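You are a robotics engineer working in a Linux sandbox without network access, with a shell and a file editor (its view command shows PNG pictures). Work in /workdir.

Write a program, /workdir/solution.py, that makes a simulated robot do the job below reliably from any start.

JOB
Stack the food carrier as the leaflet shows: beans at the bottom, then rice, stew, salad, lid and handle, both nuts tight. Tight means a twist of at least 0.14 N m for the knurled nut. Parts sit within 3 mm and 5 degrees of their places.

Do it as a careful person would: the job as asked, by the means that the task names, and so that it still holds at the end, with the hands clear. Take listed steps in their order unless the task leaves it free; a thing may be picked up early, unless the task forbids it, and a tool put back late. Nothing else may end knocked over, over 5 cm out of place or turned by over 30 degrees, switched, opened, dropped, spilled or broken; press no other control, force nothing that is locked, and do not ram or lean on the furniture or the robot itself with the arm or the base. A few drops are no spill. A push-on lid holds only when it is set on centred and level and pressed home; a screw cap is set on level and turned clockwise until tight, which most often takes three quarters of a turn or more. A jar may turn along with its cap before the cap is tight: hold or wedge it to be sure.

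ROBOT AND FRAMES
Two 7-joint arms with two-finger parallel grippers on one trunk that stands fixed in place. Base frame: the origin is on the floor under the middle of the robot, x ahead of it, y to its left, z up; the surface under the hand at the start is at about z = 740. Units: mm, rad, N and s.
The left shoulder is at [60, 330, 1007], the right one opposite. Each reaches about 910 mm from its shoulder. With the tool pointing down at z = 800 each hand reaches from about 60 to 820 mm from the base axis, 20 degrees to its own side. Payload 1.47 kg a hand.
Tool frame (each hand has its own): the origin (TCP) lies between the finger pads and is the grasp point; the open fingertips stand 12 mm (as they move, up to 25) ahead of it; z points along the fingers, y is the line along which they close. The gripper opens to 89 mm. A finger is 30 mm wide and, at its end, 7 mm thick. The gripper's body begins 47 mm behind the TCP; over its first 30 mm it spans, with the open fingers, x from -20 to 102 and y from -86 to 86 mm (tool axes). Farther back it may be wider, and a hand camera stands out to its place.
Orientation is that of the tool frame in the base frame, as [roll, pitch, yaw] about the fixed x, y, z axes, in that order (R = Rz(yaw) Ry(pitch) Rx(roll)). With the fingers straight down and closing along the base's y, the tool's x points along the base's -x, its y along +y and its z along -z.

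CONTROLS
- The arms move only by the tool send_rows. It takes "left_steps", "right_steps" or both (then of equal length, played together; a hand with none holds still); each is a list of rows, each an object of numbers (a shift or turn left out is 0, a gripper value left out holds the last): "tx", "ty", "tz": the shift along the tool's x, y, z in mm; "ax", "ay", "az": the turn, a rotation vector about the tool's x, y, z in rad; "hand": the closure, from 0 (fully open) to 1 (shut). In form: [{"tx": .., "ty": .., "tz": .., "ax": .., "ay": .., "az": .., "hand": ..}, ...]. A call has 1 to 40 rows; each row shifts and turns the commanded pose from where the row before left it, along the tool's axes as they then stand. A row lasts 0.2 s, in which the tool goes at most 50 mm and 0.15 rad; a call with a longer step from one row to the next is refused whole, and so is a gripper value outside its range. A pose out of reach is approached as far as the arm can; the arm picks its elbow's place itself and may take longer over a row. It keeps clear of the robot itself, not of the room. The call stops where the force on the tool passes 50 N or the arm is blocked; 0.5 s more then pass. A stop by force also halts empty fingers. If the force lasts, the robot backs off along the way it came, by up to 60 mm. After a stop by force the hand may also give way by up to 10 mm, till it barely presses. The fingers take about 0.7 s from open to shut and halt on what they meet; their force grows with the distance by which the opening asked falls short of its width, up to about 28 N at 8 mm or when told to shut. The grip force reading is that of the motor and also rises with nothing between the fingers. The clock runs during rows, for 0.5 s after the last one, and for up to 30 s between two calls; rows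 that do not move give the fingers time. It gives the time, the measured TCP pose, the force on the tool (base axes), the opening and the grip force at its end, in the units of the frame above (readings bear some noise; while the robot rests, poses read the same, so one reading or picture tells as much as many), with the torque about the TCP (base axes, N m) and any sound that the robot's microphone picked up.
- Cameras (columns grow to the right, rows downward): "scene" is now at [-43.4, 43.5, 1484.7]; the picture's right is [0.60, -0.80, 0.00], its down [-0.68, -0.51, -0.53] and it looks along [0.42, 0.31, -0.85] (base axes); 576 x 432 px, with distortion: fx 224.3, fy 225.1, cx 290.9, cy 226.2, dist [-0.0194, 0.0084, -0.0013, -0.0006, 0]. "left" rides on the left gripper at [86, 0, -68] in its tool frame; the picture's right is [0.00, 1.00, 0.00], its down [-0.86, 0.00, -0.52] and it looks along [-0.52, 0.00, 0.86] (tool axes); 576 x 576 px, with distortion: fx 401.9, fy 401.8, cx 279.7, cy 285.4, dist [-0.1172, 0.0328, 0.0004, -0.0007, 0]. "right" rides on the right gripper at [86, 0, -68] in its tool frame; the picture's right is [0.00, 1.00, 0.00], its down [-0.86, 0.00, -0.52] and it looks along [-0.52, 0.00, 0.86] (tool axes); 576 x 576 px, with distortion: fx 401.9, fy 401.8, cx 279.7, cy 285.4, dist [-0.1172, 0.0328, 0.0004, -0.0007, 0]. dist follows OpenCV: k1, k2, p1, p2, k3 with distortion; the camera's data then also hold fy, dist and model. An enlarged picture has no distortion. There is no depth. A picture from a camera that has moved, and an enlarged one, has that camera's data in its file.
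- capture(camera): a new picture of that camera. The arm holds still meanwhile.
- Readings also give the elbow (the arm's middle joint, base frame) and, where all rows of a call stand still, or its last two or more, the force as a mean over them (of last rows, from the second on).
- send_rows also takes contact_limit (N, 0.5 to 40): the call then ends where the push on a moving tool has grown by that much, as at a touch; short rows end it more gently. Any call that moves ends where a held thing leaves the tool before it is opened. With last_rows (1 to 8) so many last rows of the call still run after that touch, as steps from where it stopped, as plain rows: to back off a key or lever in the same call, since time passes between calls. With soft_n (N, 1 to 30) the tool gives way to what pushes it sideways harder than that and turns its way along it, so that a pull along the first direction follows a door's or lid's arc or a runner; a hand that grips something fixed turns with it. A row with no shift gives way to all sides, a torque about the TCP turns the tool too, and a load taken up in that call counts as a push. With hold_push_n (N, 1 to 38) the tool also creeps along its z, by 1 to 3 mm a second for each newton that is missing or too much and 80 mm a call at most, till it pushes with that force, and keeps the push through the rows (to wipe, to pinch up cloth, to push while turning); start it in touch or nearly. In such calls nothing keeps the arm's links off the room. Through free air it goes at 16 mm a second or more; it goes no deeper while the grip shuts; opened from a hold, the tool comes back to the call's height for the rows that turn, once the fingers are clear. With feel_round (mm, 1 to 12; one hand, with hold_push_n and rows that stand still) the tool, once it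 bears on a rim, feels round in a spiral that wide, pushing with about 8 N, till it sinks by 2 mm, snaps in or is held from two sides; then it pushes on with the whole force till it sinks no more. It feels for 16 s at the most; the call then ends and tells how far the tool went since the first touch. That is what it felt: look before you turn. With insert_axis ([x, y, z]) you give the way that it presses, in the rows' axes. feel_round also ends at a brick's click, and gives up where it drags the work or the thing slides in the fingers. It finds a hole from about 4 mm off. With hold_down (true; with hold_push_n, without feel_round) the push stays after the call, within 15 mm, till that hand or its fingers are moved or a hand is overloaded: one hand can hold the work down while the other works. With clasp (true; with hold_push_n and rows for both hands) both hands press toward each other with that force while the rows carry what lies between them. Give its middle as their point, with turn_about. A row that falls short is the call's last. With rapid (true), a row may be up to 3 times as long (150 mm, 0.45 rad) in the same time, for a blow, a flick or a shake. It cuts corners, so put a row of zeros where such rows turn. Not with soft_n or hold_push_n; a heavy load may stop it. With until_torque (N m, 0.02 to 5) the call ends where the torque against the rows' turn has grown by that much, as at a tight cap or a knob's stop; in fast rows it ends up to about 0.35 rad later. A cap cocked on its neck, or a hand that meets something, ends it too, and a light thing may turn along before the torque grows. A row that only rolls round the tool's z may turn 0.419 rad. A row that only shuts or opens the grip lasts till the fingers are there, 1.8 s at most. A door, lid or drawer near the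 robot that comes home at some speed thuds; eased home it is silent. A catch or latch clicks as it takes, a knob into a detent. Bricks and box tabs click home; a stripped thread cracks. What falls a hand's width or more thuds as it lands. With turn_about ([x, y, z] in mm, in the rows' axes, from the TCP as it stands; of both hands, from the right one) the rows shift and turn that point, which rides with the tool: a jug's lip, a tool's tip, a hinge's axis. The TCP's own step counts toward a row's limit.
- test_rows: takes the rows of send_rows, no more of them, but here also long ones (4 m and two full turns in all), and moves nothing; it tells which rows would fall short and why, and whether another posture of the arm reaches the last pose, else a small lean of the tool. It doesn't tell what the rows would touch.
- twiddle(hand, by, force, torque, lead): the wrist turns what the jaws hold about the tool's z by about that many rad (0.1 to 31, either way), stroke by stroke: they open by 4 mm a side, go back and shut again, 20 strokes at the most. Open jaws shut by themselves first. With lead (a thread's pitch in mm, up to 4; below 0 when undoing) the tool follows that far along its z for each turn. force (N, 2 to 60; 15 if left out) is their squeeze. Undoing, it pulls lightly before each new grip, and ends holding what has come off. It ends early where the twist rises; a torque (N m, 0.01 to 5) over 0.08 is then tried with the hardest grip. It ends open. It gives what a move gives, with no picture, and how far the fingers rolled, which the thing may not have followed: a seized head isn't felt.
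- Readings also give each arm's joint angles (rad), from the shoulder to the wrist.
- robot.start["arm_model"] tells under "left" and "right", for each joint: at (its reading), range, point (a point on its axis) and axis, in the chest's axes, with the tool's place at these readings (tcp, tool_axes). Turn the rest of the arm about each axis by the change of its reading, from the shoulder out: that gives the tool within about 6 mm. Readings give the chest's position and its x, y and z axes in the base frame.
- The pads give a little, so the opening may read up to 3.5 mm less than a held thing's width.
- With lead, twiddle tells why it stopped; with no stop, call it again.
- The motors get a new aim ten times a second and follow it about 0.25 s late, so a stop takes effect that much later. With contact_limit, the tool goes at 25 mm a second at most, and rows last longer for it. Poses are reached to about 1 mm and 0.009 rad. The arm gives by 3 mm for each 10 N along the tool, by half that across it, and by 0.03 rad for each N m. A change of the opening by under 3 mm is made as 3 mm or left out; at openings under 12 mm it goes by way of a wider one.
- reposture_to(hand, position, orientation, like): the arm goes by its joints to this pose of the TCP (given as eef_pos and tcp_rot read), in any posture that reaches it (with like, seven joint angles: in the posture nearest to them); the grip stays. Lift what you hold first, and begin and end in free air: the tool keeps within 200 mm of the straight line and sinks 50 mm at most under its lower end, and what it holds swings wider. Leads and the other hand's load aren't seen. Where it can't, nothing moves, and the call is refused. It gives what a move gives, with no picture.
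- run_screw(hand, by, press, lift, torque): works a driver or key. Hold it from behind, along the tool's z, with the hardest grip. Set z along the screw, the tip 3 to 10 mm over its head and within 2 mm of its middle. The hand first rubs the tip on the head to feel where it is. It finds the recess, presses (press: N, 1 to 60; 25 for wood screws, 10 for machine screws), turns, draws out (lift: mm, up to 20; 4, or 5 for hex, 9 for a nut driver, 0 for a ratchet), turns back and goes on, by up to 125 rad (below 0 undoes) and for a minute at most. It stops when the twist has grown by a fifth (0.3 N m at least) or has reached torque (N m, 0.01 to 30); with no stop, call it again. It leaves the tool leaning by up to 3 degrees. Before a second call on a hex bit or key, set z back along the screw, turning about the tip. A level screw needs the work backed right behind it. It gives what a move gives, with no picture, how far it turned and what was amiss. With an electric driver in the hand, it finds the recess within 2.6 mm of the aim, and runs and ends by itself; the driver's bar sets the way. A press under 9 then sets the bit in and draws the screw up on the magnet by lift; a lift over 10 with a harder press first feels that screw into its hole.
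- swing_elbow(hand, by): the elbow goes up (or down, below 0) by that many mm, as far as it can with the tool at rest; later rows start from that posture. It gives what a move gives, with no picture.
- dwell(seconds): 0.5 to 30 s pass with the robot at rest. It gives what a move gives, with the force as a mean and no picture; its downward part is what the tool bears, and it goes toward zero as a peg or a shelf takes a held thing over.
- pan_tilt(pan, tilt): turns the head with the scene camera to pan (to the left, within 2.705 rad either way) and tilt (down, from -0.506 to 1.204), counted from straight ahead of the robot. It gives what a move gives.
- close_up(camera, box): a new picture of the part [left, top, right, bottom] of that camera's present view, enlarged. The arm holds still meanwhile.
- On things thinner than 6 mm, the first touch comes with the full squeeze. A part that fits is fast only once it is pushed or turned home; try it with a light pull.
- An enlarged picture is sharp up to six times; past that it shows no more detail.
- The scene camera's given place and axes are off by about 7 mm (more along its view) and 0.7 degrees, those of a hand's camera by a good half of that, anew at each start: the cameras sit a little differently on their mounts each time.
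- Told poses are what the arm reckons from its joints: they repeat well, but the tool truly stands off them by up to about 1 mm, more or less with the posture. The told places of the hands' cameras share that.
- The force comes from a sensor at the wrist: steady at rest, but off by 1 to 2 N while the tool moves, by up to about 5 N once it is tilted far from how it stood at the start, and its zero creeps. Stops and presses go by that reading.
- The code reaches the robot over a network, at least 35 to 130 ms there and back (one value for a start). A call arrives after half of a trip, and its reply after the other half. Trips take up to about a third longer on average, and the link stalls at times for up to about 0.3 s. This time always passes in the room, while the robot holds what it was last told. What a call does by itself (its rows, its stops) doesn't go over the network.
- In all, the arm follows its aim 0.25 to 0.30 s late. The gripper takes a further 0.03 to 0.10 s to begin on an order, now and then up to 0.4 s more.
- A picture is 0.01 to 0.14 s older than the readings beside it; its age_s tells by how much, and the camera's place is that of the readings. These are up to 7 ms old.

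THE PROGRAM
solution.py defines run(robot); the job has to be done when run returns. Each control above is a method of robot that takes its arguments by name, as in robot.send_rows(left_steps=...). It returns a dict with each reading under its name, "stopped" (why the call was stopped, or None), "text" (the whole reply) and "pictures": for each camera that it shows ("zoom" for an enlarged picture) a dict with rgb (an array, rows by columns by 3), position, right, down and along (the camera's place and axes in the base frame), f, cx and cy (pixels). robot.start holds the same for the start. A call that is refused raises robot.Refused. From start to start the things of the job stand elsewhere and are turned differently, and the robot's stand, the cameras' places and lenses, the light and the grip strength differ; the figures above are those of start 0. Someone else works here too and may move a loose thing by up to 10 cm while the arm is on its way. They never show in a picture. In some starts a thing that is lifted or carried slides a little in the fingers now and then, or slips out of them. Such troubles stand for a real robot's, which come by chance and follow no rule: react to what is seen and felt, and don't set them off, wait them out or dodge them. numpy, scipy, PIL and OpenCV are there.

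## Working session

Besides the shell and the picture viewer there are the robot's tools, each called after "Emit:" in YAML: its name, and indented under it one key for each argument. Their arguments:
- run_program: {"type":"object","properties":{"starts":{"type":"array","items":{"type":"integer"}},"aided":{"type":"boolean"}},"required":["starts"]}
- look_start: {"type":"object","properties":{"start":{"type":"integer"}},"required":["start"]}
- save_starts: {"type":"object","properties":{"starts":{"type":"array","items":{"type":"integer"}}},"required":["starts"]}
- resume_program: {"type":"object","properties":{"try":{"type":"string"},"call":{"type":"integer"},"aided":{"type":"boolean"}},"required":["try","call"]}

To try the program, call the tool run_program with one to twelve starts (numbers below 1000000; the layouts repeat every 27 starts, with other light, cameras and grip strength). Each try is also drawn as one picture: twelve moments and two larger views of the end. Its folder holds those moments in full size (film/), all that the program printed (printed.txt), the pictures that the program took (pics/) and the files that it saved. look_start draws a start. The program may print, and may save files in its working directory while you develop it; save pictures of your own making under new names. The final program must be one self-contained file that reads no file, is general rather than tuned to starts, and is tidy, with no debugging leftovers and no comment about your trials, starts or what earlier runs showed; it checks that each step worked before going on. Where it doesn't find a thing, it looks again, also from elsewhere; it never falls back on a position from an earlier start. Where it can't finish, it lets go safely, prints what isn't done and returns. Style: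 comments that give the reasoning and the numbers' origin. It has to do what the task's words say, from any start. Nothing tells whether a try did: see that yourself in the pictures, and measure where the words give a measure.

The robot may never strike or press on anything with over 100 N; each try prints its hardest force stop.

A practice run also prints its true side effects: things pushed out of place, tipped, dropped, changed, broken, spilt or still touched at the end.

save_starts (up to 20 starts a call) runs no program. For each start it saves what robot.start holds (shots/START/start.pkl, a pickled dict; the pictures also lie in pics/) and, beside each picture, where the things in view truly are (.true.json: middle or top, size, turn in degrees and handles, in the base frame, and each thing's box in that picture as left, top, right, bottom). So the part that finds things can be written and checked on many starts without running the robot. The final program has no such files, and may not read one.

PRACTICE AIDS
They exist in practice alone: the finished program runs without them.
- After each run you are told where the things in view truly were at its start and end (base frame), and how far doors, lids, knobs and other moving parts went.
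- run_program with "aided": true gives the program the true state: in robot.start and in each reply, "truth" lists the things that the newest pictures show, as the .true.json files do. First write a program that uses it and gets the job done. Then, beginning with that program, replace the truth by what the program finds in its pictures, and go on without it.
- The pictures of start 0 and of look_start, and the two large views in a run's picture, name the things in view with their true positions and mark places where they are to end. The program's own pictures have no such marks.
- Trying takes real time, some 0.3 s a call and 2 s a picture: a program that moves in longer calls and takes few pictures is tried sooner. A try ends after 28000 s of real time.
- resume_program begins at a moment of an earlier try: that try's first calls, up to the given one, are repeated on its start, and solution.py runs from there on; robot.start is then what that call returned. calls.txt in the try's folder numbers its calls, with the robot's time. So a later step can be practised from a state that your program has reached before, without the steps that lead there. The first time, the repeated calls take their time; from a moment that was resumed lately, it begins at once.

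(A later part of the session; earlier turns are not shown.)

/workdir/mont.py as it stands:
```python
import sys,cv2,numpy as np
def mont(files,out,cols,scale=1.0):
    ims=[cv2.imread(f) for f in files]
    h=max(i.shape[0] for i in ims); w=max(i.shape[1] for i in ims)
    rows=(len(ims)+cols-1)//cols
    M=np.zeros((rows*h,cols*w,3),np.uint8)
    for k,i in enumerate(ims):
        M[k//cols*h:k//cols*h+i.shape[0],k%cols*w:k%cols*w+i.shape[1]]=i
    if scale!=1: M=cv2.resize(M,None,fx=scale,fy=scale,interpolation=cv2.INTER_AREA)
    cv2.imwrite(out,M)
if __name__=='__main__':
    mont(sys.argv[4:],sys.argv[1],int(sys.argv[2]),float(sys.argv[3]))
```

Emit:
run_program:
  starts: [415,416,417,418,419,420,421,422,423,424,430,431]

```text
start 415: the program ran to its end; ended at 675 s after 466 calls; force stops 0; side effects: none; picture: runs/036_start415/film.png
truly, at the start (base frame, mm): carrier frame middle [703.0, 447.0, 843.0], turned -75.0 degrees; black bean pan middle [526.0, 191.0, 763.0], turned 101.0 degrees; white rice pan middle [704.0, 657.0, 763.0], turned -86.0 degrees; red stew pan middle [560.0, 796.0, 763.0], turned -90.0 degrees; green salad pan middle [701.0, 213.0, 763.0], turned -92.0 degrees; carrier lid middle [724.0, 849.0, 751.0], turned 133.0 degrees; carrying handle middle [506.0, 474.0, 764.0], turned -74.0 degrees; knurled nut middle [752.0, -11.0, 748.0], turned 130.0 degrees; knurled nut middle [719.0, 80.0, 748.0], turned -130.0 degrees
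truly, at the end (base frame, mm): carrier frame middle [703.0, 447.0, 843.0], turned -76.0 degrees; black bean pan middle [703.0, 448.0, 768.0], turned 104.0 degrees; white rice pan middle [703.0, 446.0, 808.0], turned -76.0 degrees; red stew pan middle [703.0, 447.0, 848.0], turned -75.0 degrees; green salad pan middle [704.0, 447.0, 888.0], turned -76.0 degrees; carrier lid middle [704.0, 446.0, 916.0], turned 151.0 degrees; carrying handle middle [703.0, 447.0, 952.0], turned -76.0 degrees; knurled nut middle [721.0, 377.0, 942.0], turned -108.0 degrees; knurled nut middle [685.0, 517.0, 942.0], turned -92.0 degrees
rice: stopped in row 5 (left hand): the held thing left the tool
The carrier is stacked and both nuts are tight.

start 416: the program ran to its end; ended at 635 s after 456 calls; force stops 0; side effects: none; picture: runs/036_start416/film.png
truly, at the start (base frame, mm): carrier frame middle [692.0, 372.0, 843.0], turned -82.0 degrees; black bean pan middle [505.0, 133.0, 763.0], turned 121.0 degrees; white rice pan middle [715.0, 598.0, 763.0], turned -82.0 degrees; red stew pan middle [563.0, 640.0, 763.0], turned -84.0 degrees; green salad pan middle [704.0, 177.0, 763.0], turned -92.0 degrees; carrier lid middle [794.0, 793.0, 751.0], turned -24.0 degrees; carrying handle middle [559.0, 443.0, 764.0], turned -97.0 degrees; knurled nut middle [531.0, -26.0, 748.0], turned -110.0 degrees; knurled nut middle [715.0, 6.0, 748.0], turned 163.0 degrees
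truly, at the end (base frame, mm): carrier frame middle [691.0, 372.0, 843.0], turned -82.0 degrees; black bean pan middle [693.0, 372.0, 768.0], turned 97.0 degrees; white rice pan middle [692.0, 371.0, 808.0], turned -82.0 degrees; red stew pan middle [692.0, 371.0, 848.0], turned -82.0 degrees; green salad pan middle [692.0, 371.0, 888.0], turned -82.0 degrees; carrier lid middle [691.0, 371.0, 916.0], turned -98.0 degrees; carrying handle middle [691.0, 373.0, 952.0], turned -82.0 degrees; knurled nut middle [682.0, 443.0, 942.0], turned -63.0 degrees; knurled nut middle [701.0, 300.0, 942.0], turned -81.0 degrees
The carrier is stacked and both nuts are tight.

start 417: the program ran to its end; ended at 620 s after 461 calls; force stops 0; side effects: none; picture: runs/036_start417/film.png
truly, at the start (base frame, mm): carrier frame middle [710.0, 313.0, 843.0], turned 110.0 degrees; black bean pan middle [535.0, 132.0, 763.0], turned -97.0 degrees; white rice pan middle [714.0, 542.0, 763.0], turned -77.0 degrees; red stew pan middle [543.0, 621.0, 763.0], turned -86.0 degrees; green salad pan middle [694.0, 109.0, 763.0], turned -92.0 degrees; carrier lid middle [730.0, 743.0, 751.0], turned 24.0 degrees; carrying handle middle [550.0, 369.0, 764.0], turned -117.0 degrees; knurled nut middle [682.0, -14.0, 748.0], turned 66.0 degrees; knurled nut middle [763.0, -52.0, 748.0], turned 43.0 degrees
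truly, at the end (base frame, mm): carrier frame middle [701.0, 314.0, 843.0], turned 111.0 degrees; black bean pan middle [701.0, 314.0, 768.0], turned -69.0 degrees; white rice pan middle [703.0, 315.0, 808.0], turned -69.0 degrees; red stew pan middle [703.0, 314.0, 848.0], turned -69.0 degrees; green salad pan middle [703.0, 313.0, 888.0], turned -69.0 degrees; carrier lid middle [702.0, 313.0, 916.0], turned -55.0 degrees; carrying handle middle [702.0, 314.0, 952.0], turned -69.0 degrees; knurled nut middle [727.0, 246.0, 942.0], turned 88.0 degrees; knurled nut middle [676.0, 381.0, 942.0], turned 32.0 degrees
The carrier is stacked and both nuts are tight.

start 418: the program ran to its end; ended at 676 s after 481 calls; force stops 0; side effects: none; picture: runs/036_start418/film.png
truly, at the start (base frame, mm): carrier frame middle [683.0, 377.0, 843.0], turned -2.0 degrees; black bean pan middle [545.0, 134.0, 763.0], turned 80.0 degrees; white rice pan middle [723.0, 588.0, 763.0], turned -86.0 degrees; red stew pan middle [545.0, 601.0, 763.0], turned 87.0 degrees; green salad pan middle [714.0, 192.0, 763.0], turned 85.0 degrees; carrier lid middle [684.0, 854.0, 751.0], turned -43.0 degrees; carrying handle middle [517.0, 373.0, 764.0], turned -79.0 degrees; knurled nut middle [656.0, 68.0, 748.0], turned -174.0 degrees; knurled nut middle [681.0, -39.0, 748.0], turned -3.0 degrees
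truly, at the end (base frame, mm): carrier frame middle [657.0, 377.0, 843.0], turned -3.0 degrees; black bean pan middle [656.0, 377.0, 768.0], turned 177.0 degrees; white rice pan middle [657.0, 377.0, 808.0], turned 177.0 degrees; red stew pan middle [658.0, 376.0, 848.0], turned -3.0 degrees; green salad pan middle [658.0, 378.0, 888.0], turned 177.0 degrees; carrier lid middle [657.0, 377.0, 916.0], turned -80.0 degrees; carrying handle middle [657.0, 377.0, 952.0], turned -4.0 degrees; knurled nut middle [729.0, 373.0, 942.0], turned -147.0 degrees; knurled nut middle [586.0, 381.0, 942.0], turned 12.0 degrees
handle: it doesn't lie in the fingers as it should
nut 1: the arm doesn't get to its aim
The carrier is stacked and both nuts are tight.

start 419: the program ran to its end; ended at 670 s after 472 calls; force stops 0; side effects: none; picture: runs/036_start419/film.png
truly, at the start (base frame, mm): carrier frame middle [678.0, 321.0, 843.0], turned -95.0 degrees; black bean pan middle [540.0, 10.0, 763.0], turned 111.0 degrees; white rice pan middle [735.0, 525.0, 763.0], turned -91.0 degrees; red stew pan middle [573.0, 564.0, 763.0], turned -86.0 degrees; green salad pan middle [728.0, 91.0, 763.0], turned -90.0 degrees; carrier lid middle [609.0, 805.0, 751.0], turned -161.0 degrees; carrying handle middle [517.0, 320.0, 764.0], turned -87.0 degrees; knurled nut middle [719.0, -165.0, 748.0], turned 29.0 degrees; knurled nut middle [860.0, 39.0, 748.0], turned -159.0 degrees
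truly, at the end (base frame, mm): carrier frame middle [680.0, 321.0, 843.0], turned -96.0 degrees; black bean pan middle [681.0, 321.0, 768.0], turned 84.0 degrees; white rice pan middle [681.0, 321.0, 808.0], turned -96.0 degrees; red stew pan middle [681.0, 321.0, 848.0], turned -96.0 degrees; green salad pan middle [681.0, 321.0, 888.0], turned -96.0 degrees; carrier lid middle [680.0, 321.0, 916.0], turned 110.0 degrees; carrying handle middle [680.0, 321.0, 952.0], turned -96.0 degrees; knurled nut middle [672.0, 250.0, 942.0], turned 59.0 degrees; knurled nut middle [688.0, 393.0, 942.0], turned -87.0 degrees
rice: it isn't where it was
The carrier is stacked and both nuts are tight.

start 420: the program ran to its end; ended at 712 s after 499 calls; force stops 0; side effects: none; picture: runs/036_start420/film.png
truly, at the start (base frame, mm): carrier frame middle [664.0, 437.0, 843.0], turned 66.0 degrees; black bean pan middle [565.0, 199.0, 763.0], turned -84.0 degrees; white rice pan middle [709.0, 651.0, 763.0], turned -89.0 degrees; red stew pan middle [525.0, 644.0, 763.0], turned -92.0 degrees; green salad pan middle [710.0, 215.0, 763.0], turned -90.0 degrees; carrier lid middle [561.0, 841.0, 751.0], turned 39.0 degrees; carrying handle middle [531.0, 401.0, 764.0], turned -93.0 degrees; knurled nut middle [571.0, 71.0, 748.0], turned 95.0 degrees; knurled nut middle [637.0, 0.0, 748.0], turned 29.0 degrees
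truly, at the end (base frame, mm): carrier frame middle [664.0, 438.0, 843.0], turned 65.0 degrees; black bean pan middle [663.0, 438.0, 768.0], turned -114.0 degrees; white rice pan middle [665.0, 438.0, 808.0], turned -115.0 degrees; red stew pan middle [664.0, 438.0, 848.0], turned -115.0 degrees; green salad pan middle [664.0, 437.0, 888.0], turned -115.0 degrees; carrier lid middle [664.0, 438.0, 916.0], turned -21.0 degrees; carrying handle middle [665.0, 438.0, 952.0], turned -115.0 degrees; knurled nut middle [633.0, 373.0, 942.0], turned 136.0 degrees; knurled nut middle [695.0, 503.0, 942.0], turned 63.0 degrees
beans: stopped in row 5 (left hand): the held thing left the tool
rice: the arm doesn't get to its aim
rice: it isn't where it was
lid: stopped in row 8 (left hand): the held thing left the tool
handle: it has slid in the fingers
The carrier is stacked and both nuts are tight.

start 421: the program ran to its end; ended at 637 s after 436 calls; force stops 0; side effects: none; picture: runs/036_start421/film.png
truly, at the start (base frame, mm): carrier frame middle [624.0, 423.0, 843.0], turned 10.0 degrees; black bean pan middle [507.0, 233.0, 763.0], turned -83.0 degrees; white rice pan middle [667.0, 634.0, 763.0], turned -91.0 degrees; red stew pan middle [500.0, 799.0, 763.0], turned 65.0 degrees; green salad pan middle [663.0, 206.0, 763.0], turned -87.0 degrees; carrier lid middle [713.0, 891.0, 751.0], turned 80.0 degrees; carrying handle middle [473.0, 496.0, 764.0], turned -75.0 degrees; knurled nut middle [523.0, 79.0, 748.0], turned 12.0 degrees; knurled nut middle [806.0, 12.0, 748.0], turned 61.0 degrees
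truly, at the end (base frame, mm): carrier frame middle [623.0, 424.0, 843.0], turned 11.0 degrees; black bean pan middle [623.0, 425.0, 768.0], turned 11.0 degrees; white rice pan middle [624.0, 423.0, 808.0], turned -169.0 degrees; red stew pan middle [623.0, 423.0, 848.0], turned 11.0 degrees; green salad pan middle [624.0, 423.0, 888.0], turned 11.0 degrees; carrier lid middle [623.0, 423.0, 916.0], turned 49.0 degrees; carrying handle middle [623.0, 423.0, 952.0], turned -169.0 degrees; knurled nut middle [552.0, 410.0, 942.0], turned 53.0 degrees; knurled nut middle [694.0, 437.0, 942.0], turned 144.0 degrees
The carrier is stacked and both nuts are tight.

start 422: the program ran to its end; ended at 593 s after 439 calls; force stops 0; side effects: none; picture: runs/036_start422/film.png
truly, at the start (base frame, mm): carrier frame middle [522.0, 489.0, 843.0], turned 92.0 degrees; black bean pan middle [443.0, 274.0, 763.0], turned -87.0 degrees; white rice pan middle [610.0, 695.0, 763.0], turned -90.0 degrees; red stew pan middle [457.0, 749.0, 763.0], turned -78.0 degrees; green salad pan middle [587.0, 249.0, 763.0], turned 96.0 degrees; carrier lid middle [657.0, 925.0, 751.0], turned -168.0 degrees; carrying handle middle [398.0, 516.0, 764.0], turned -96.0 degrees; knurled nut middle [418.0, 122.0, 748.0], turned 80.0 degrees; knurled nut middle [606.0, 56.0, 748.0], turned 112.0 degrees
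truly, at the end (base frame, mm): carrier frame middle [522.0, 489.0, 843.0], turned 92.0 degrees; black bean pan middle [522.0, 489.0, 768.0], turned -88.0 degrees; white rice pan middle [523.0, 489.0, 808.0], turned -88.0 degrees; red stew pan middle [522.0, 488.0, 848.0], turned -88.0 degrees; green salad pan middle [523.0, 489.0, 888.0], turned 92.0 degrees; carrier lid middle [523.0, 489.0, 916.0], turned -148.0 degrees; carrying handle middle [522.0, 489.0, 952.0], turned -88.0 degrees; knurled nut middle [524.0, 417.0, 942.0], turned 123.0 degrees
nut 1: it isn't where it was
The carrier is stacked and both nuts are tight.

start 423: the program ran to its end; ended at 649 s after 456 calls; force stops 0; side effects: none; picture: runs/036_start423/film.png
truly, at the start (base frame, mm): carrier frame middle [711.0, 398.0, 843.0], turned -90.0 degrees; black bean pan middle [530.0, 131.0, 763.0], turned -111.0 degrees; white rice pan middle [707.0, 602.0, 763.0], turned -88.0 degrees; red stew pan middle [538.0, 578.0, 763.0], turned -82.0 degrees; green salad pan middle [697.0, 136.0, 763.0], turned -86.0 degrees; carrier lid middle [659.0, 827.0, 751.0], turned -142.0 degrees; carrying handle middle [571.0, 376.0, 764.0], turned -120.0 degrees; knurled nut middle [511.0, -68.0, 748.0], turned -53.0 degrees; knurled nut middle [752.0, -15.0, 748.0], turned -97.0 degrees
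truly, at the end (base frame, mm): carrier frame middle [710.0, 399.0, 843.0], turned -91.0 degrees; black bean pan middle [710.0, 399.0, 768.0], turned -91.0 degrees; white rice pan middle [711.0, 398.0, 808.0], turned -91.0 degrees; red stew pan middle [711.0, 398.0, 848.0], turned -91.0 degrees; green salad pan middle [711.0, 398.0, 888.0], turned -90.0 degrees; carrier lid middle [711.0, 399.0, 916.0], turned -130.0 degrees; carrying handle middle [711.0, 398.0, 952.0], turned -91.0 degrees; knurled nut middle [709.0, 327.0, 942.0], turned -13.0 degrees; knurled nut middle [711.0, 471.0, 942.0], turned 28.0 degrees
The carrier is stacked and both nuts are tight.

start 424: the program ran to its end; ended at 662 s after 483 calls; force stops 0; side effects: none; picture: runs/036_start424/film.png
truly, at the start (base frame, mm): carrier frame middle [695.0, 331.0, 843.0], turned -57.0 degrees; black bean pan middle [573.0, 65.0, 763.0], turned -89.0 degrees; white rice pan middle [724.0, 539.0, 763.0], turned -89.0 degrees; red stew pan middle [535.0, 665.0, 763.0], turned 46.0 degrees; green salad pan middle [714.0, 107.0, 763.0], turned -84.0 degrees; carrier lid middle [800.0, 759.0, 751.0], turned 35.0 degrees; carrying handle middle [540.0, 396.0, 764.0], turned -103.0 degrees; knurled nut middle [659.0, -66.0, 748.0], turned 153.0 degrees; knurled nut middle [814.0, -58.0, 748.0], turned 133.0 degrees; food carrier leaflet middle [908.0, 330.0, 873.0], turned -90.0 degrees
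truly, at the end (base frame, mm): carrier frame middle [691.0, 331.0, 843.0], turned -58.0 degrees; black bean pan middle [690.0, 331.0, 768.0], turned -58.0 degrees; white rice pan middle [690.0, 331.0, 808.0], turned -58.0 degrees; red stew pan middle [692.0, 332.0, 848.0], turned -58.0 degrees; green salad pan middle [692.0, 332.0, 888.0], turned -58.0 degrees; carrier lid middle [691.0, 332.0, 916.0], turned 4.0 degrees; carrying handle middle [692.0, 332.0, 952.0], turned -58.0 degrees; knurled nut middle [653.0, 392.0, 942.0], turned -168.0 degrees; knurled nut middle [729.0, 270.0, 942.0], turned -159.0 degrees
truly, parts that move: can flattener lever turns from 0 (shut) to 78 (open) degrees: -0 at the start, -0 to -0 on the way, -0 at the end
rice: it isn't where it was
The carrier is stacked and both nuts are tight.

start 430: the program ran to its end; ended at 669 s after 448 calls; force stops 0; side effects: none; picture: runs/036_start430/film.png
truly, at the start (base frame, mm): carrier frame middle [669.0, 315.0, 843.0], turned -8.0 degrees; black bean pan middle [541.0, 35.0, 763.0], turned -84.0 degrees; white rice pan middle [729.0, 544.0, 763.0], turned -89.0 degrees; red stew pan middle [588.0, 574.0, 763.0], turned 87.0 degrees; green salad pan middle [702.0, 129.0, 763.0], turned 91.0 degrees; carrier lid middle [751.0, 796.0, 751.0], turned 23.0 degrees; carrying handle middle [496.0, 303.0, 764.0], turned -91.0 degrees; knurled nut middle [650.0, -35.0, 748.0], turned -127.0 degrees; knurled nut middle [764.0, -21.0, 748.0], turned 143.0 degrees
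truly, at the end (base frame, mm): carrier frame middle [660.0, 316.0, 843.0], turned -7.0 degrees; black bean pan middle [659.0, 316.0, 768.0], turned -8.0 degrees; white rice pan middle [661.0, 317.0, 808.0], turned -7.0 degrees; red stew pan middle [660.0, 316.0, 848.0], turned -8.0 degrees; green salad pan middle [661.0, 316.0, 888.0], turned 173.0 degrees; carrier lid middle [660.0, 316.0, 916.0], turned -12.0 degrees; carrying handle middle [659.0, 316.0, 952.0], turned -7.0 degrees; knurled nut middle [732.0, 307.0, 942.0], turned -98.0 degrees; knurled nut middle [589.0, 325.0, 942.0], turned 168.0 degrees
The carrier is stacked and both nuts are tight.

start 431: the program ran to its end; ended at 637 s after 432 calls; force stops 0; side effects: none; picture: runs/036_start431/film.png
truly, at the start (base frame, mm): carrier frame middle [486.0, 554.0, 843.0], turned -95.0 degrees; black bean pan middle [421.0, 323.0, 763.0], turned -13.0 degrees; white rice pan middle [528.0, 748.0, 763.0], turned -92.0 degrees; red stew pan middle [371.0, 765.0, 763.0], turned -89.0 degrees; green salad pan middle [662.0, 238.0, 763.0], turned 76.0 degrees; carrier lid middle [441.0, 996.0, 751.0], turned 133.0 degrees; carrying handle middle [354.0, 502.0, 764.0], turned -103.0 degrees; knurled nut middle [458.0, 203.0, 748.0], turned 56.0 degrees; knurled nut middle [593.0, 88.0, 748.0], turned -105.0 degrees
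truly, at the end (base frame, mm): carrier frame middle [486.0, 555.0, 843.0], turned -97.0 degrees; black bean pan middle [486.0, 555.0, 768.0], turned 83.0 degrees; white rice pan middle [487.0, 554.0, 808.0], turned -97.0 degrees; red stew pan middle [487.0, 555.0, 848.0], turned -97.0 degrees; green salad pan middle [487.0, 554.0, 888.0], turned 83.0 degrees; carrier lid middle [487.0, 555.0, 916.0], turned 99.0 degrees; carrying handle middle [487.0, 554.0, 952.0], turned -97.0 degrees; knurled nut middle [478.0, 483.0, 942.0], turned 92.0 degrees; knurled nut middle [494.0, 626.0, 942.0], turned -1.0 degrees
beans: it isn't where it was
The carrier is stacked and both nuts are tight.
```

```bash
cd /workdir; md5sum solution.py; wc -l solution.py; ls runs/036_start422/; ls runs/036_start422/pics/*left.png | tail -4; ls runs/036_start422/pics/*right.png | tail -4; tail -20 runs/036_start422/printed.txt
```

```text
cb7fc562cc350435fa28e7a59f934ae9  solution.py
1995 solution.py
calls.txt
film
film.png
pics
printed.txt
solution.py
runs/036_start422/pics/457_left.png
runs/036_start422/pics/459_left.png
runs/036_start422/pics/464_left.png
runs/036_start422/pics/466_left.png
runs/036_start422/pics/000_right.png
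nut 1: it isn't where it was
The carrier is stacked and both nuts are tight.
```

View /workdir/runs/036_start422/film.png

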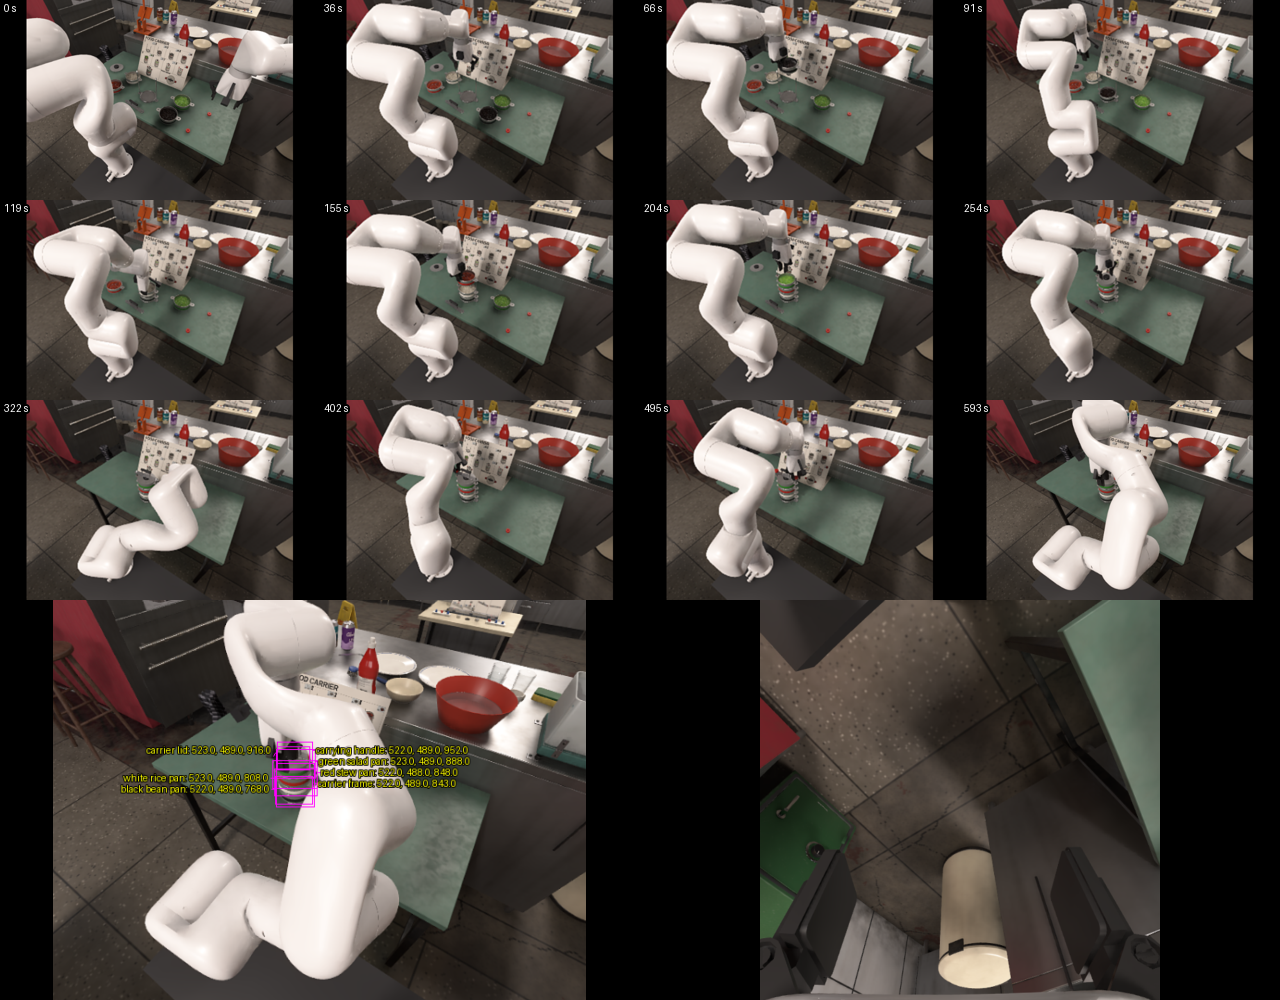

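```bash
cd /workdir; python3 mont.py /tmp/m.png 2 1 runs/036_start422/pics/457_left.png runs/036_start422/pics/459_left.png runs/036_start422/pics/464_left.png runs/036_start422/pics/466_left.png; ls runs/036_start422/pics | tail; tail -15 runs/036_start422/calls.txt
```

```text
452_left.json
452_left.png
457_left.json
457_left.png
459_left.json
459_left.png
464_left.json
464_left.png
466_left.json
466_left.png
425 578.9 s send_rows
426 579.6 s send_rows
427 580.4 s send_rows
428 581.4 s send_rows
429 582.2 s send_rows
430 582.9 s send_rows
431 583.7 s send_rows
432 584.6 s send_rows
433 585.4 s send_rows
434 586.1 s send_rows
435 586.9 s send_rows
436 587.7 s send_rows
437 588.8 s send_rows
438 590.2 s send_rows
439 592.6 s send_rows
```

View /tmp/m.png

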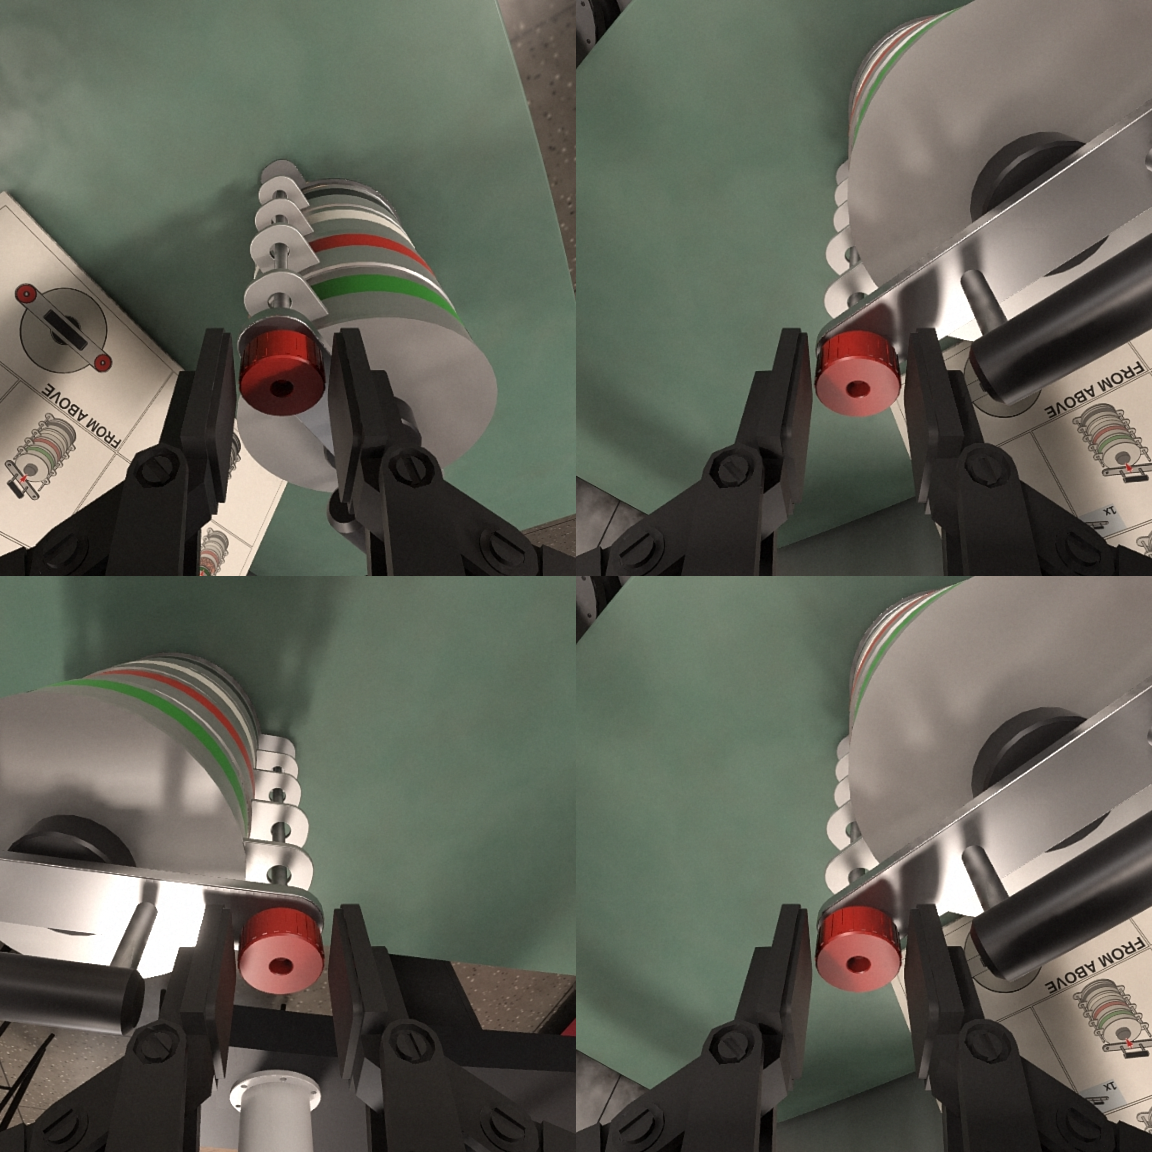

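Emit:
run_program:
  starts: [432,433,434,435,436,437,438,439,440,441,452,453]

```text
start 432: the program ran to its end; ended at 579 s after 402 calls; force stops 0; side effects: none; picture: runs/037_start432/film.png
truly, at the start (base frame, mm): carrier frame middle [669.0, 446.0, 843.0], turned -78.0 degrees; black bean pan middle [467.0, 199.0, 763.0], turned 95.0 degrees; white rice pan middle [668.0, 672.0, 763.0], turned -77.0 degrees; red stew pan middle [485.0, 685.0, 763.0], turned -89.0 degrees; green salad pan middle [657.0, 195.0, 763.0], turned -102.0 degrees; carrier lid middle [518.0, 860.0, 751.0], turned 179.0 degrees; carrying handle middle [520.0, 471.0, 764.0], turned 98.0 degrees; knurled nut middle [566.0, 64.0, 748.0], turned -106.0 degrees; knurled nut middle [640.0, 27.0, 748.0], turned -41.0 degrees
truly, at the end (base frame, mm): carrier frame middle [669.0, 446.0, 843.0], turned -79.0 degrees; black bean pan middle [671.0, 446.0, 768.0], turned 101.0 degrees; white rice pan middle [671.0, 445.0, 808.0], turned -79.0 degrees; red stew pan middle [669.0, 444.0, 848.0], turned -79.0 degrees; green salad pan middle [670.0, 446.0, 888.0], turned -78.0 degrees; carrier lid middle [671.0, 445.0, 916.0], turned -174.0 degrees; carrying handle middle [670.0, 446.0, 952.0], turned 102.0 degrees; knurled nut middle [684.0, 375.0, 942.0], turned -74.0 degrees
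The carrier is stacked and both nuts are tight.

start 433: the program ran to its end; ended at 629 s after 445 calls; force stops 0; side effects: none; picture: runs/037_start433/film.png
truly, at the start (base frame, mm): carrier frame middle [589.0, 483.0, 843.0], turned -84.0 degrees; black bean pan middle [451.0, 183.0, 763.0], turned -79.0 degrees; white rice pan middle [614.0, 708.0, 763.0], turned -92.0 degrees; red stew pan middle [430.0, 711.0, 763.0], turned 123.0 degrees; green salad pan middle [634.0, 28.0, 763.0], turned 85.0 degrees; carrier lid middle [618.0, 933.0, 751.0], turned 154.0 degrees; carrying handle middle [459.0, 466.0, 764.0], turned -108.0 degrees; knurled nut middle [562.0, 344.0, 748.0], turned 22.0 degrees; knurled nut middle [630.0, 208.0, 748.0], turned 104.0 degrees; food carrier leaflet middle [807.0, 488.0, 873.0], turned -88.0 degrees
truly, at the end (base frame, mm): carrier frame middle [589.0, 483.0, 843.0], turned -84.0 degrees; black bean pan middle [589.0, 483.0, 768.0], turned -84.0 degrees; white rice pan middle [589.0, 484.0, 808.0], turned -84.0 degrees; red stew pan middle [590.0, 484.0, 848.0], turned 96.0 degrees; green salad pan middle [590.0, 484.0, 888.0], turned 96.0 degrees; carrier lid middle [590.0, 484.0, 916.0], turned 169.0 degrees; carrying handle middle [590.0, 484.0, 952.0], turned -84.0 degrees; knurled nut middle [597.0, 412.0, 942.0], turned 123.0 degrees
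beans: it isn't where it was
The carrier is stacked and both nuts are tight.

start 434: the program ran to its end; ended at 609 s after 434 calls; force stops 0; side effects: none; picture: runs/037_start434/film.png
truly, at the start (base frame, mm): carrier frame middle [539.0, 533.0, 843.0], turned 17.0 degrees; black bean pan middle [425.0, 303.0, 763.0], turned -92.0 degrees; white rice pan middle [561.0, 736.0, 763.0], turned -101.0 degrees; red stew pan middle [385.0, 728.0, 763.0], turned -96.0 degrees; green salad pan middle [575.0, 314.0, 763.0], turned -89.0 degrees; carrier lid middle [563.0, 971.0, 751.0], turned -49.0 degrees; carrying handle middle [362.0, 513.0, 764.0], turned 99.0 degrees; knurled nut middle [375.0, 178.0, 748.0], turned -27.0 degrees; knurled nut middle [583.0, 84.0, 748.0], turned 111.0 degrees; food carrier leaflet middle [763.0, 557.0, 873.0], turned -90.0 degrees
truly, at the end (base frame, mm): carrier frame middle [538.0, 532.0, 843.0], turned 17.0 degrees; black bean pan middle [537.0, 533.0, 768.0], turned 17.0 degrees; white rice pan middle [539.0, 532.0, 808.0], turned -163.0 degrees; red stew pan middle [538.0, 532.0, 848.0], turned -163.0 degrees; green salad pan middle [537.0, 533.0, 888.0], turned 17.0 degrees; carrier lid middle [538.0, 532.0, 916.0], turned -79.0 degrees; carrying handle middle [537.0, 533.0, 952.0], turned 17.0 degrees; knurled nut middle [469.0, 512.0, 942.0], turned 23.0 degrees
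The carrier is stacked and both nuts are tight.

start 435: the program ran to its end; ended at 746 s after 525 calls; force stops 0; side effects: none; picture: runs/037_start435/film.png
truly, at the start (base frame, mm): carrier frame middle [660.0, 397.0, 843.0], turned -83.0 degrees; black bean pan middle [543.0, 154.0, 763.0], turned -173.0 degrees; white rice pan middle [711.0, 623.0, 763.0], turned -87.0 degrees; red stew pan middle [533.0, 642.0, 763.0], turned -87.0 degrees; green salad pan middle [716.0, 173.0, 763.0], turned 96.0 degrees; carrier lid middle [646.0, 839.0, 751.0], turned 40.0 degrees; carrying handle middle [518.0, 335.0, 764.0], turned 62.0 degrees; knurled nut middle [552.0, 17.0, 748.0], turned -107.0 degrees; knurled nut middle [777.0, 5.0, 748.0], turned -112.0 degrees
truly, at the end (base frame, mm): carrier frame middle [660.0, 397.0, 843.0], turned -83.0 degrees; black bean pan middle [661.0, 397.0, 768.0], turned 97.0 degrees; white rice pan middle [661.0, 397.0, 808.0], turned -83.0 degrees; red stew pan middle [660.0, 397.0, 848.0], turned -83.0 degrees; green salad pan middle [660.0, 397.0, 888.0], turned 97.0 degrees; carrier lid middle [661.0, 396.0, 916.0], turned 50.0 degrees; carrying handle middle [660.0, 396.0, 952.0], turned 97.0 degrees; knurled nut middle [651.0, 468.0, 942.0], turned -61.0 degrees; knurled nut middle [669.0, 325.0, 942.0], turned -77.0 degrees
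beans: stopped in row 5 (left hand): the held thing left the tool
beans: stopped in row 5 (left hand): the held thing left the tool
lid: stopped in row 5 (left hand): the held thing left the tool
handle: it has slid in the fingers
The carrier is stacked and both nuts are tight.

start 436: the program ran to its end; ended at 602 s after 436 calls; force stops 0; side effects: none; picture: runs/037_start436/film.png
truly, at the start (base frame, mm): carrier frame middle [636.0, 413.0, 843.0], turned -99.0 degrees; black bean pan middle [476.0, 188.0, 763.0], turned -85.0 degrees; white rice pan middle [668.0, 658.0, 763.0], turned -87.0 degrees; red stew pan middle [520.0, 675.0, 763.0], turned 86.0 degrees; green salad pan middle [673.0, 205.0, 763.0], turned -100.0 degrees; carrier lid middle [650.0, 873.0, 751.0], turned 25.0 degrees; carrying handle middle [483.0, 402.0, 764.0], turned 49.0 degrees; knurled nut middle [676.0, 63.0, 748.0], turned 18.0 degrees; knurled nut middle [813.0, 8.0, 748.0], turned -130.0 degrees
truly, at the end (base frame, mm): carrier frame middle [636.0, 413.0, 843.0], turned -100.0 degrees; black bean pan middle [637.0, 413.0, 768.0], turned -100.0 degrees; white rice pan middle [637.0, 414.0, 808.0], turned -99.0 degrees; red stew pan middle [637.0, 413.0, 848.0], turned 80.0 degrees; green salad pan middle [636.0, 413.0, 888.0], turned -99.0 degrees; carrier lid middle [637.0, 412.0, 916.0], turned 37.0 degrees; carrying handle middle [636.0, 413.0, 952.0], turned 81.0 degrees; knurled nut middle [648.0, 484.0, 942.0], turned 56.0 degrees; knurled nut middle [624.0, 342.0, 942.0], turned -106.0 degrees
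The carrier is stacked and both nuts are tight.

start 437: the program ran to its end; ended at 634 s after 455 calls; force stops 0; side effects: none; picture: runs/037_start437/film.png
truly, at the start (base frame, mm): carrier frame middle [700.0, 376.0, 843.0], turned -79.0 degrees; black bean pan middle [543.0, 82.0, 763.0], turned 166.0 degrees; white rice pan middle [723.0, 580.0, 763.0], turned -81.0 degrees; red stew pan middle [538.0, 639.0, 763.0], turned -50.0 degrees; green salad pan middle [714.0, 169.0, 763.0], turned -88.0 degrees; carrier lid middle [771.0, 788.0, 751.0], turned 2.0 degrees; carrying handle middle [530.0, 325.0, 764.0], turned -114.0 degrees; knurled nut middle [681.0, -26.0, 748.0], turned 105.0 degrees; knurled nut middle [743.0, -77.0, 748.0], turned -142.0 degrees
truly, at the end (base frame, mm): carrier frame middle [700.0, 376.0, 843.0], turned -79.0 degrees; black bean pan middle [700.0, 376.0, 768.0], turned -79.0 degrees; white rice pan middle [700.0, 375.0, 808.0], turned -79.0 degrees; red stew pan middle [700.0, 375.0, 848.0], turned -79.0 degrees; green salad pan middle [700.0, 376.0, 888.0], turned -79.0 degrees; carrier lid middle [699.0, 376.0, 916.0], turned -73.0 degrees; carrying handle middle [700.0, 376.0, 952.0], turned -79.0 degrees; knurled nut middle [713.0, 305.0, 942.0], turned 133.0 degrees; knurled nut middle [686.0, 447.0, 942.0], turned -9.0 degrees
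beans: it isn't where it was
The carrier is stacked and both nuts are tight.

start 438: the program ran to its end; ended at 603 s after 426 calls; force stops 0; side effects: none; picture: runs/037_start438/film.png
truly, at the start (base frame, mm): carrier frame middle [579.0, 486.0, 843.0], turned -42.0 degrees; black bean pan middle [427.0, 140.0, 763.0], turned 106.0 degrees; white rice pan middle [615.0, 694.0, 763.0], turned -87.0 degrees; red stew pan middle [430.0, 723.0, 763.0], turned 113.0 degrees; green salad pan middle [598.0, 217.0, 763.0], turned -89.0 degrees; carrier lid middle [653.0, 901.0, 751.0], turned -66.0 degrees; carrying handle middle [438.0, 496.0, 764.0], turned -94.0 degrees; knurled nut middle [536.0, 84.0, 748.0], turned -8.0 degrees; knurled nut middle [601.0, 54.0, 748.0], turned -141.0 degrees; food carrier leaflet middle [803.0, 491.0, 873.0], turned -89.0 degrees
truly, at the end (base frame, mm): carrier frame middle [579.0, 485.0, 843.0], turned -42.0 degrees; black bean pan middle [580.0, 486.0, 768.0], turned 138.0 degrees; white rice pan middle [579.0, 486.0, 808.0], turned -42.0 degrees; red stew pan middle [580.0, 485.0, 848.0], turned 138.0 degrees; green salad pan middle [580.0, 485.0, 888.0], turned -42.0 degrees; carrier lid middle [579.0, 485.0, 916.0], turned -93.0 degrees; carrying handle middle [579.0, 485.0, 952.0], turned 138.0 degrees; knurled nut middle [633.0, 437.0, 942.0], turned 30.0 degrees
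The carrier is stacked and both nuts are tight.

start 439: the program ran to its end; ended at 610 s after 427 calls; force stops 0; side effects: none; picture: runs/037_start439/film.png
truly, at the start (base frame, mm): carrier frame middle [546.0, 496.0, 843.0], turned -88.0 degrees; black bean pan middle [445.0, 256.0, 763.0], turned 171.0 degrees; white rice pan middle [610.0, 695.0, 763.0], turned -90.0 degrees; red stew pan middle [422.0, 805.0, 763.0], turned -117.0 degrees; green salad pan middle [610.0, 265.0, 763.0], turned -90.0 degrees; carrier lid middle [640.0, 915.0, 751.0], turned 123.0 degrees; carrying handle middle [410.0, 449.0, 764.0], turned 60.0 degrees; knurled nut middle [593.0, 128.0, 748.0], turned -33.0 degrees; knurled nut middle [690.0, 20.0, 748.0], turned -120.0 degrees
truly, at the end (base frame, mm): carrier frame middle [547.0, 496.0, 843.0], turned -89.0 degrees; black bean pan middle [548.0, 496.0, 768.0], turned -89.0 degrees; white rice pan middle [548.0, 495.0, 808.0], turned -89.0 degrees; red stew pan middle [547.0, 496.0, 848.0], turned -89.0 degrees; green salad pan middle [548.0, 496.0, 888.0], turned -89.0 degrees; carrier lid middle [548.0, 496.0, 916.0], turned 141.0 degrees; carrying handle middle [548.0, 497.0, 952.0], turned 91.0 degrees; knurled nut middle [548.0, 424.0, 942.0], turned -2.0 degrees
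The carrier is stacked and both nuts are tight.

start 440: the program ran to its end; ended at 615 s after 443 calls; force stops 0; side effects: none; picture: runs/037_start440/film.png
truly, at the start (base frame, mm): carrier frame middle [652.0, 371.0, 843.0], turned 93.0 degrees; black bean pan middle [560.0, 146.0, 763.0], turned 89.0 degrees; white rice pan middle [727.0, 577.0, 763.0], turned -96.0 degrees; red stew pan middle [557.0, 636.0, 763.0], turned -82.0 degrees; green salad pan middle [709.0, 174.0, 763.0], turned -84.0 degrees; carrier lid middle [639.0, 830.0, 751.0], turned 45.0 degrees; carrying handle middle [530.0, 386.0, 764.0], turned -99.0 degrees; knurled nut middle [609.0, -37.0, 748.0], turned -144.0 degrees; knurled nut middle [742.0, 51.0, 748.0], turned -90.0 degrees
truly, at the end (base frame, mm): carrier frame middle [652.0, 371.0, 843.0], turned 93.0 degrees; black bean pan middle [651.0, 371.0, 768.0], turned 93.0 degrees; white rice pan middle [653.0, 371.0, 808.0], turned -87.0 degrees; red stew pan middle [653.0, 371.0, 848.0], turned -87.0 degrees; green salad pan middle [653.0, 371.0, 888.0], turned -87.0 degrees; carrier lid middle [652.0, 371.0, 916.0], turned 55.0 degrees; carrying handle middle [652.0, 371.0, 952.0], turned -87.0 degrees; knurled nut middle [648.0, 443.0, 942.0], turned -100.0 degrees; knurled nut middle [655.0, 299.0, 942.0], turned -72.0 degrees
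The carrier is stacked and both nuts are tight.

start 441: the program ran to its end; ended at 768 s after 522 calls; force stops 0; side effects: none; picture: runs/037_start441/film.png
truly, at the start (base frame, mm): carrier frame middle [607.0, 401.0, 843.0], turned 2.0 degrees; black bean pan middle [477.0, 188.0, 763.0], turned -92.0 degrees; white rice pan middle [676.0, 649.0, 763.0], turned -83.0 degrees; red stew pan middle [485.0, 672.0, 763.0], turned -129.0 degrees; green salad pan middle [671.0, 233.0, 763.0], turned -85.0 degrees; carrier lid middle [531.0, 852.0, 751.0], turned 178.0 degrees; carrying handle middle [464.0, 393.0, 764.0], turned 97.0 degrees; knurled nut middle [582.0, 109.0, 748.0], turned -45.0 degrees; knurled nut middle [662.0, -13.0, 748.0], turned 175.0 degrees
truly, at the end (base frame, mm): carrier frame middle [607.0, 401.0, 843.0], turned 2.0 degrees; black bean pan middle [606.0, 402.0, 768.0], turned 3.0 degrees; white rice pan middle [606.0, 402.0, 808.0], turned -178.0 degrees; red stew pan middle [607.0, 401.0, 848.0], turned -178.0 degrees; green salad pan middle [607.0, 402.0, 888.0], turned 2.0 degrees; carrier lid middle [607.0, 401.0, 916.0], turned 135.0 degrees; carrying handle middle [607.0, 401.0, 952.0], turned -178.0 degrees; knurled nut middle [535.0, 398.0, 942.0], turned -14.0 degrees; knurled nut middle [679.0, 405.0, 942.0], turned -148.0 degrees
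salad: it has slid in the fingers
handle: it doesn't lie in the fingers as it should
handle: it isn't where it was
handle: stopped in row 6 (left hand): the held thing left the tool
handle: stopped in row 10 (left hand): the held thing left the tool
The carrier is stacked and both nuts are tight.

start 452: the program ran to its end; ended at 681 s after 447 calls; force stops 0; side effects: none; picture: runs/037_start452/film.png
truly, at the start (base frame, mm): carrier frame middle [648.0, 413.0, 843.0], turned 108.0 degrees; black bean pan middle [484.0, 190.0, 763.0], turned 2.0 degrees; white rice pan middle [659.0, 624.0, 763.0], turned -76.0 degrees; red stew pan middle [496.0, 694.0, 763.0], turned -91.0 degrees; green salad pan middle [648.0, 189.0, 763.0], turned -90.0 degrees; carrier lid middle [700.0, 823.0, 751.0], turned -23.0 degrees; carrying handle middle [453.0, 481.0, 764.0], turned -94.0 degrees; knurled nut middle [643.0, 66.0, 748.0], turned 169.0 degrees; knurled nut middle [677.0, -15.0, 748.0], turned -19.0 degrees
truly, at the end (base frame, mm): carrier frame middle [647.0, 413.0, 843.0], turned 108.0 degrees; black bean pan middle [649.0, 412.0, 768.0], turned 108.0 degrees; white rice pan middle [648.0, 413.0, 808.0], turned -71.0 degrees; red stew pan middle [648.0, 412.0, 848.0], turned -72.0 degrees; green salad pan middle [648.0, 413.0, 888.0], turned -71.0 degrees; carrier lid middle [648.0, 412.0, 916.0], turned -6.0 degrees; carrying handle middle [648.0, 413.0, 952.0], turned -71.0 degrees; knurled nut middle [670.0, 344.0, 942.0], turned -164.0 degrees; knurled nut middle [625.0, 481.0, 942.0], turned 26.0 degrees
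rice: it has slid in the fingers
The carrier is stacked and both nuts are tight.

start 453: the program ran to its end; ended at 594 s after 405 calls; force stops 0; side effects: none; picture: runs/037_start453/film.png
truly, at the start (base frame, mm): carrier frame middle [534.0, 539.0, 843.0], turned 23.0 degrees; black bean pan middle [377.0, 306.0, 763.0], turned 1.0 degrees; white rice pan middle [565.0, 778.0, 763.0], turned -83.0 degrees; red stew pan middle [366.0, 797.0, 763.0], turned -138.0 degrees; green salad pan middle [549.0, 263.0, 763.0], turned -95.0 degrees; carrier lid middle [506.0, 991.0, 751.0], turned 63.0 degrees; carrying handle middle [365.0, 524.0, 764.0], turned -98.0 degrees; knurled nut middle [406.0, 216.0, 748.0], turned 95.0 degrees; knurled nut middle [654.0, 92.0, 748.0], turned 16.0 degrees
truly, at the end (base frame, mm): carrier frame middle [534.0, 539.0, 843.0], turned 23.0 degrees; black bean pan middle [534.0, 539.0, 768.0], turned 23.0 degrees; white rice pan middle [533.0, 538.0, 808.0], turned -157.0 degrees; red stew pan middle [534.0, 539.0, 848.0], turned -157.0 degrees; green salad pan middle [535.0, 539.0, 888.0], turned 23.0 degrees; carrier lid middle [531.0, 564.0, 922.0], turned 34.0 degrees; carrying handle middle [365.0, 524.0, 764.0], turned -98.0 degrees; knurled nut middle [406.0, 216.0, 748.0], turned 95.0 degrees; knurled nut middle [654.0, 92.0, 748.0], turned 16.0 degrees
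salad: it isn't where it was
lid: stopped in row 9 (left hand): the held thing left the tool
lid: it is nowhere to be seen
lid: it is nowhere to be seen
lid: it is nowhere to be seen
lid: it is nowhere to be seen
lid: it is nowhere to be seen
lid: it is nowhere to be seen
lid: it is nowhere to be seen
lid: it is nowhere to be seen
lid: it is nowhere to be seen
Not done: lid, handle, nut 1, nut 2
```

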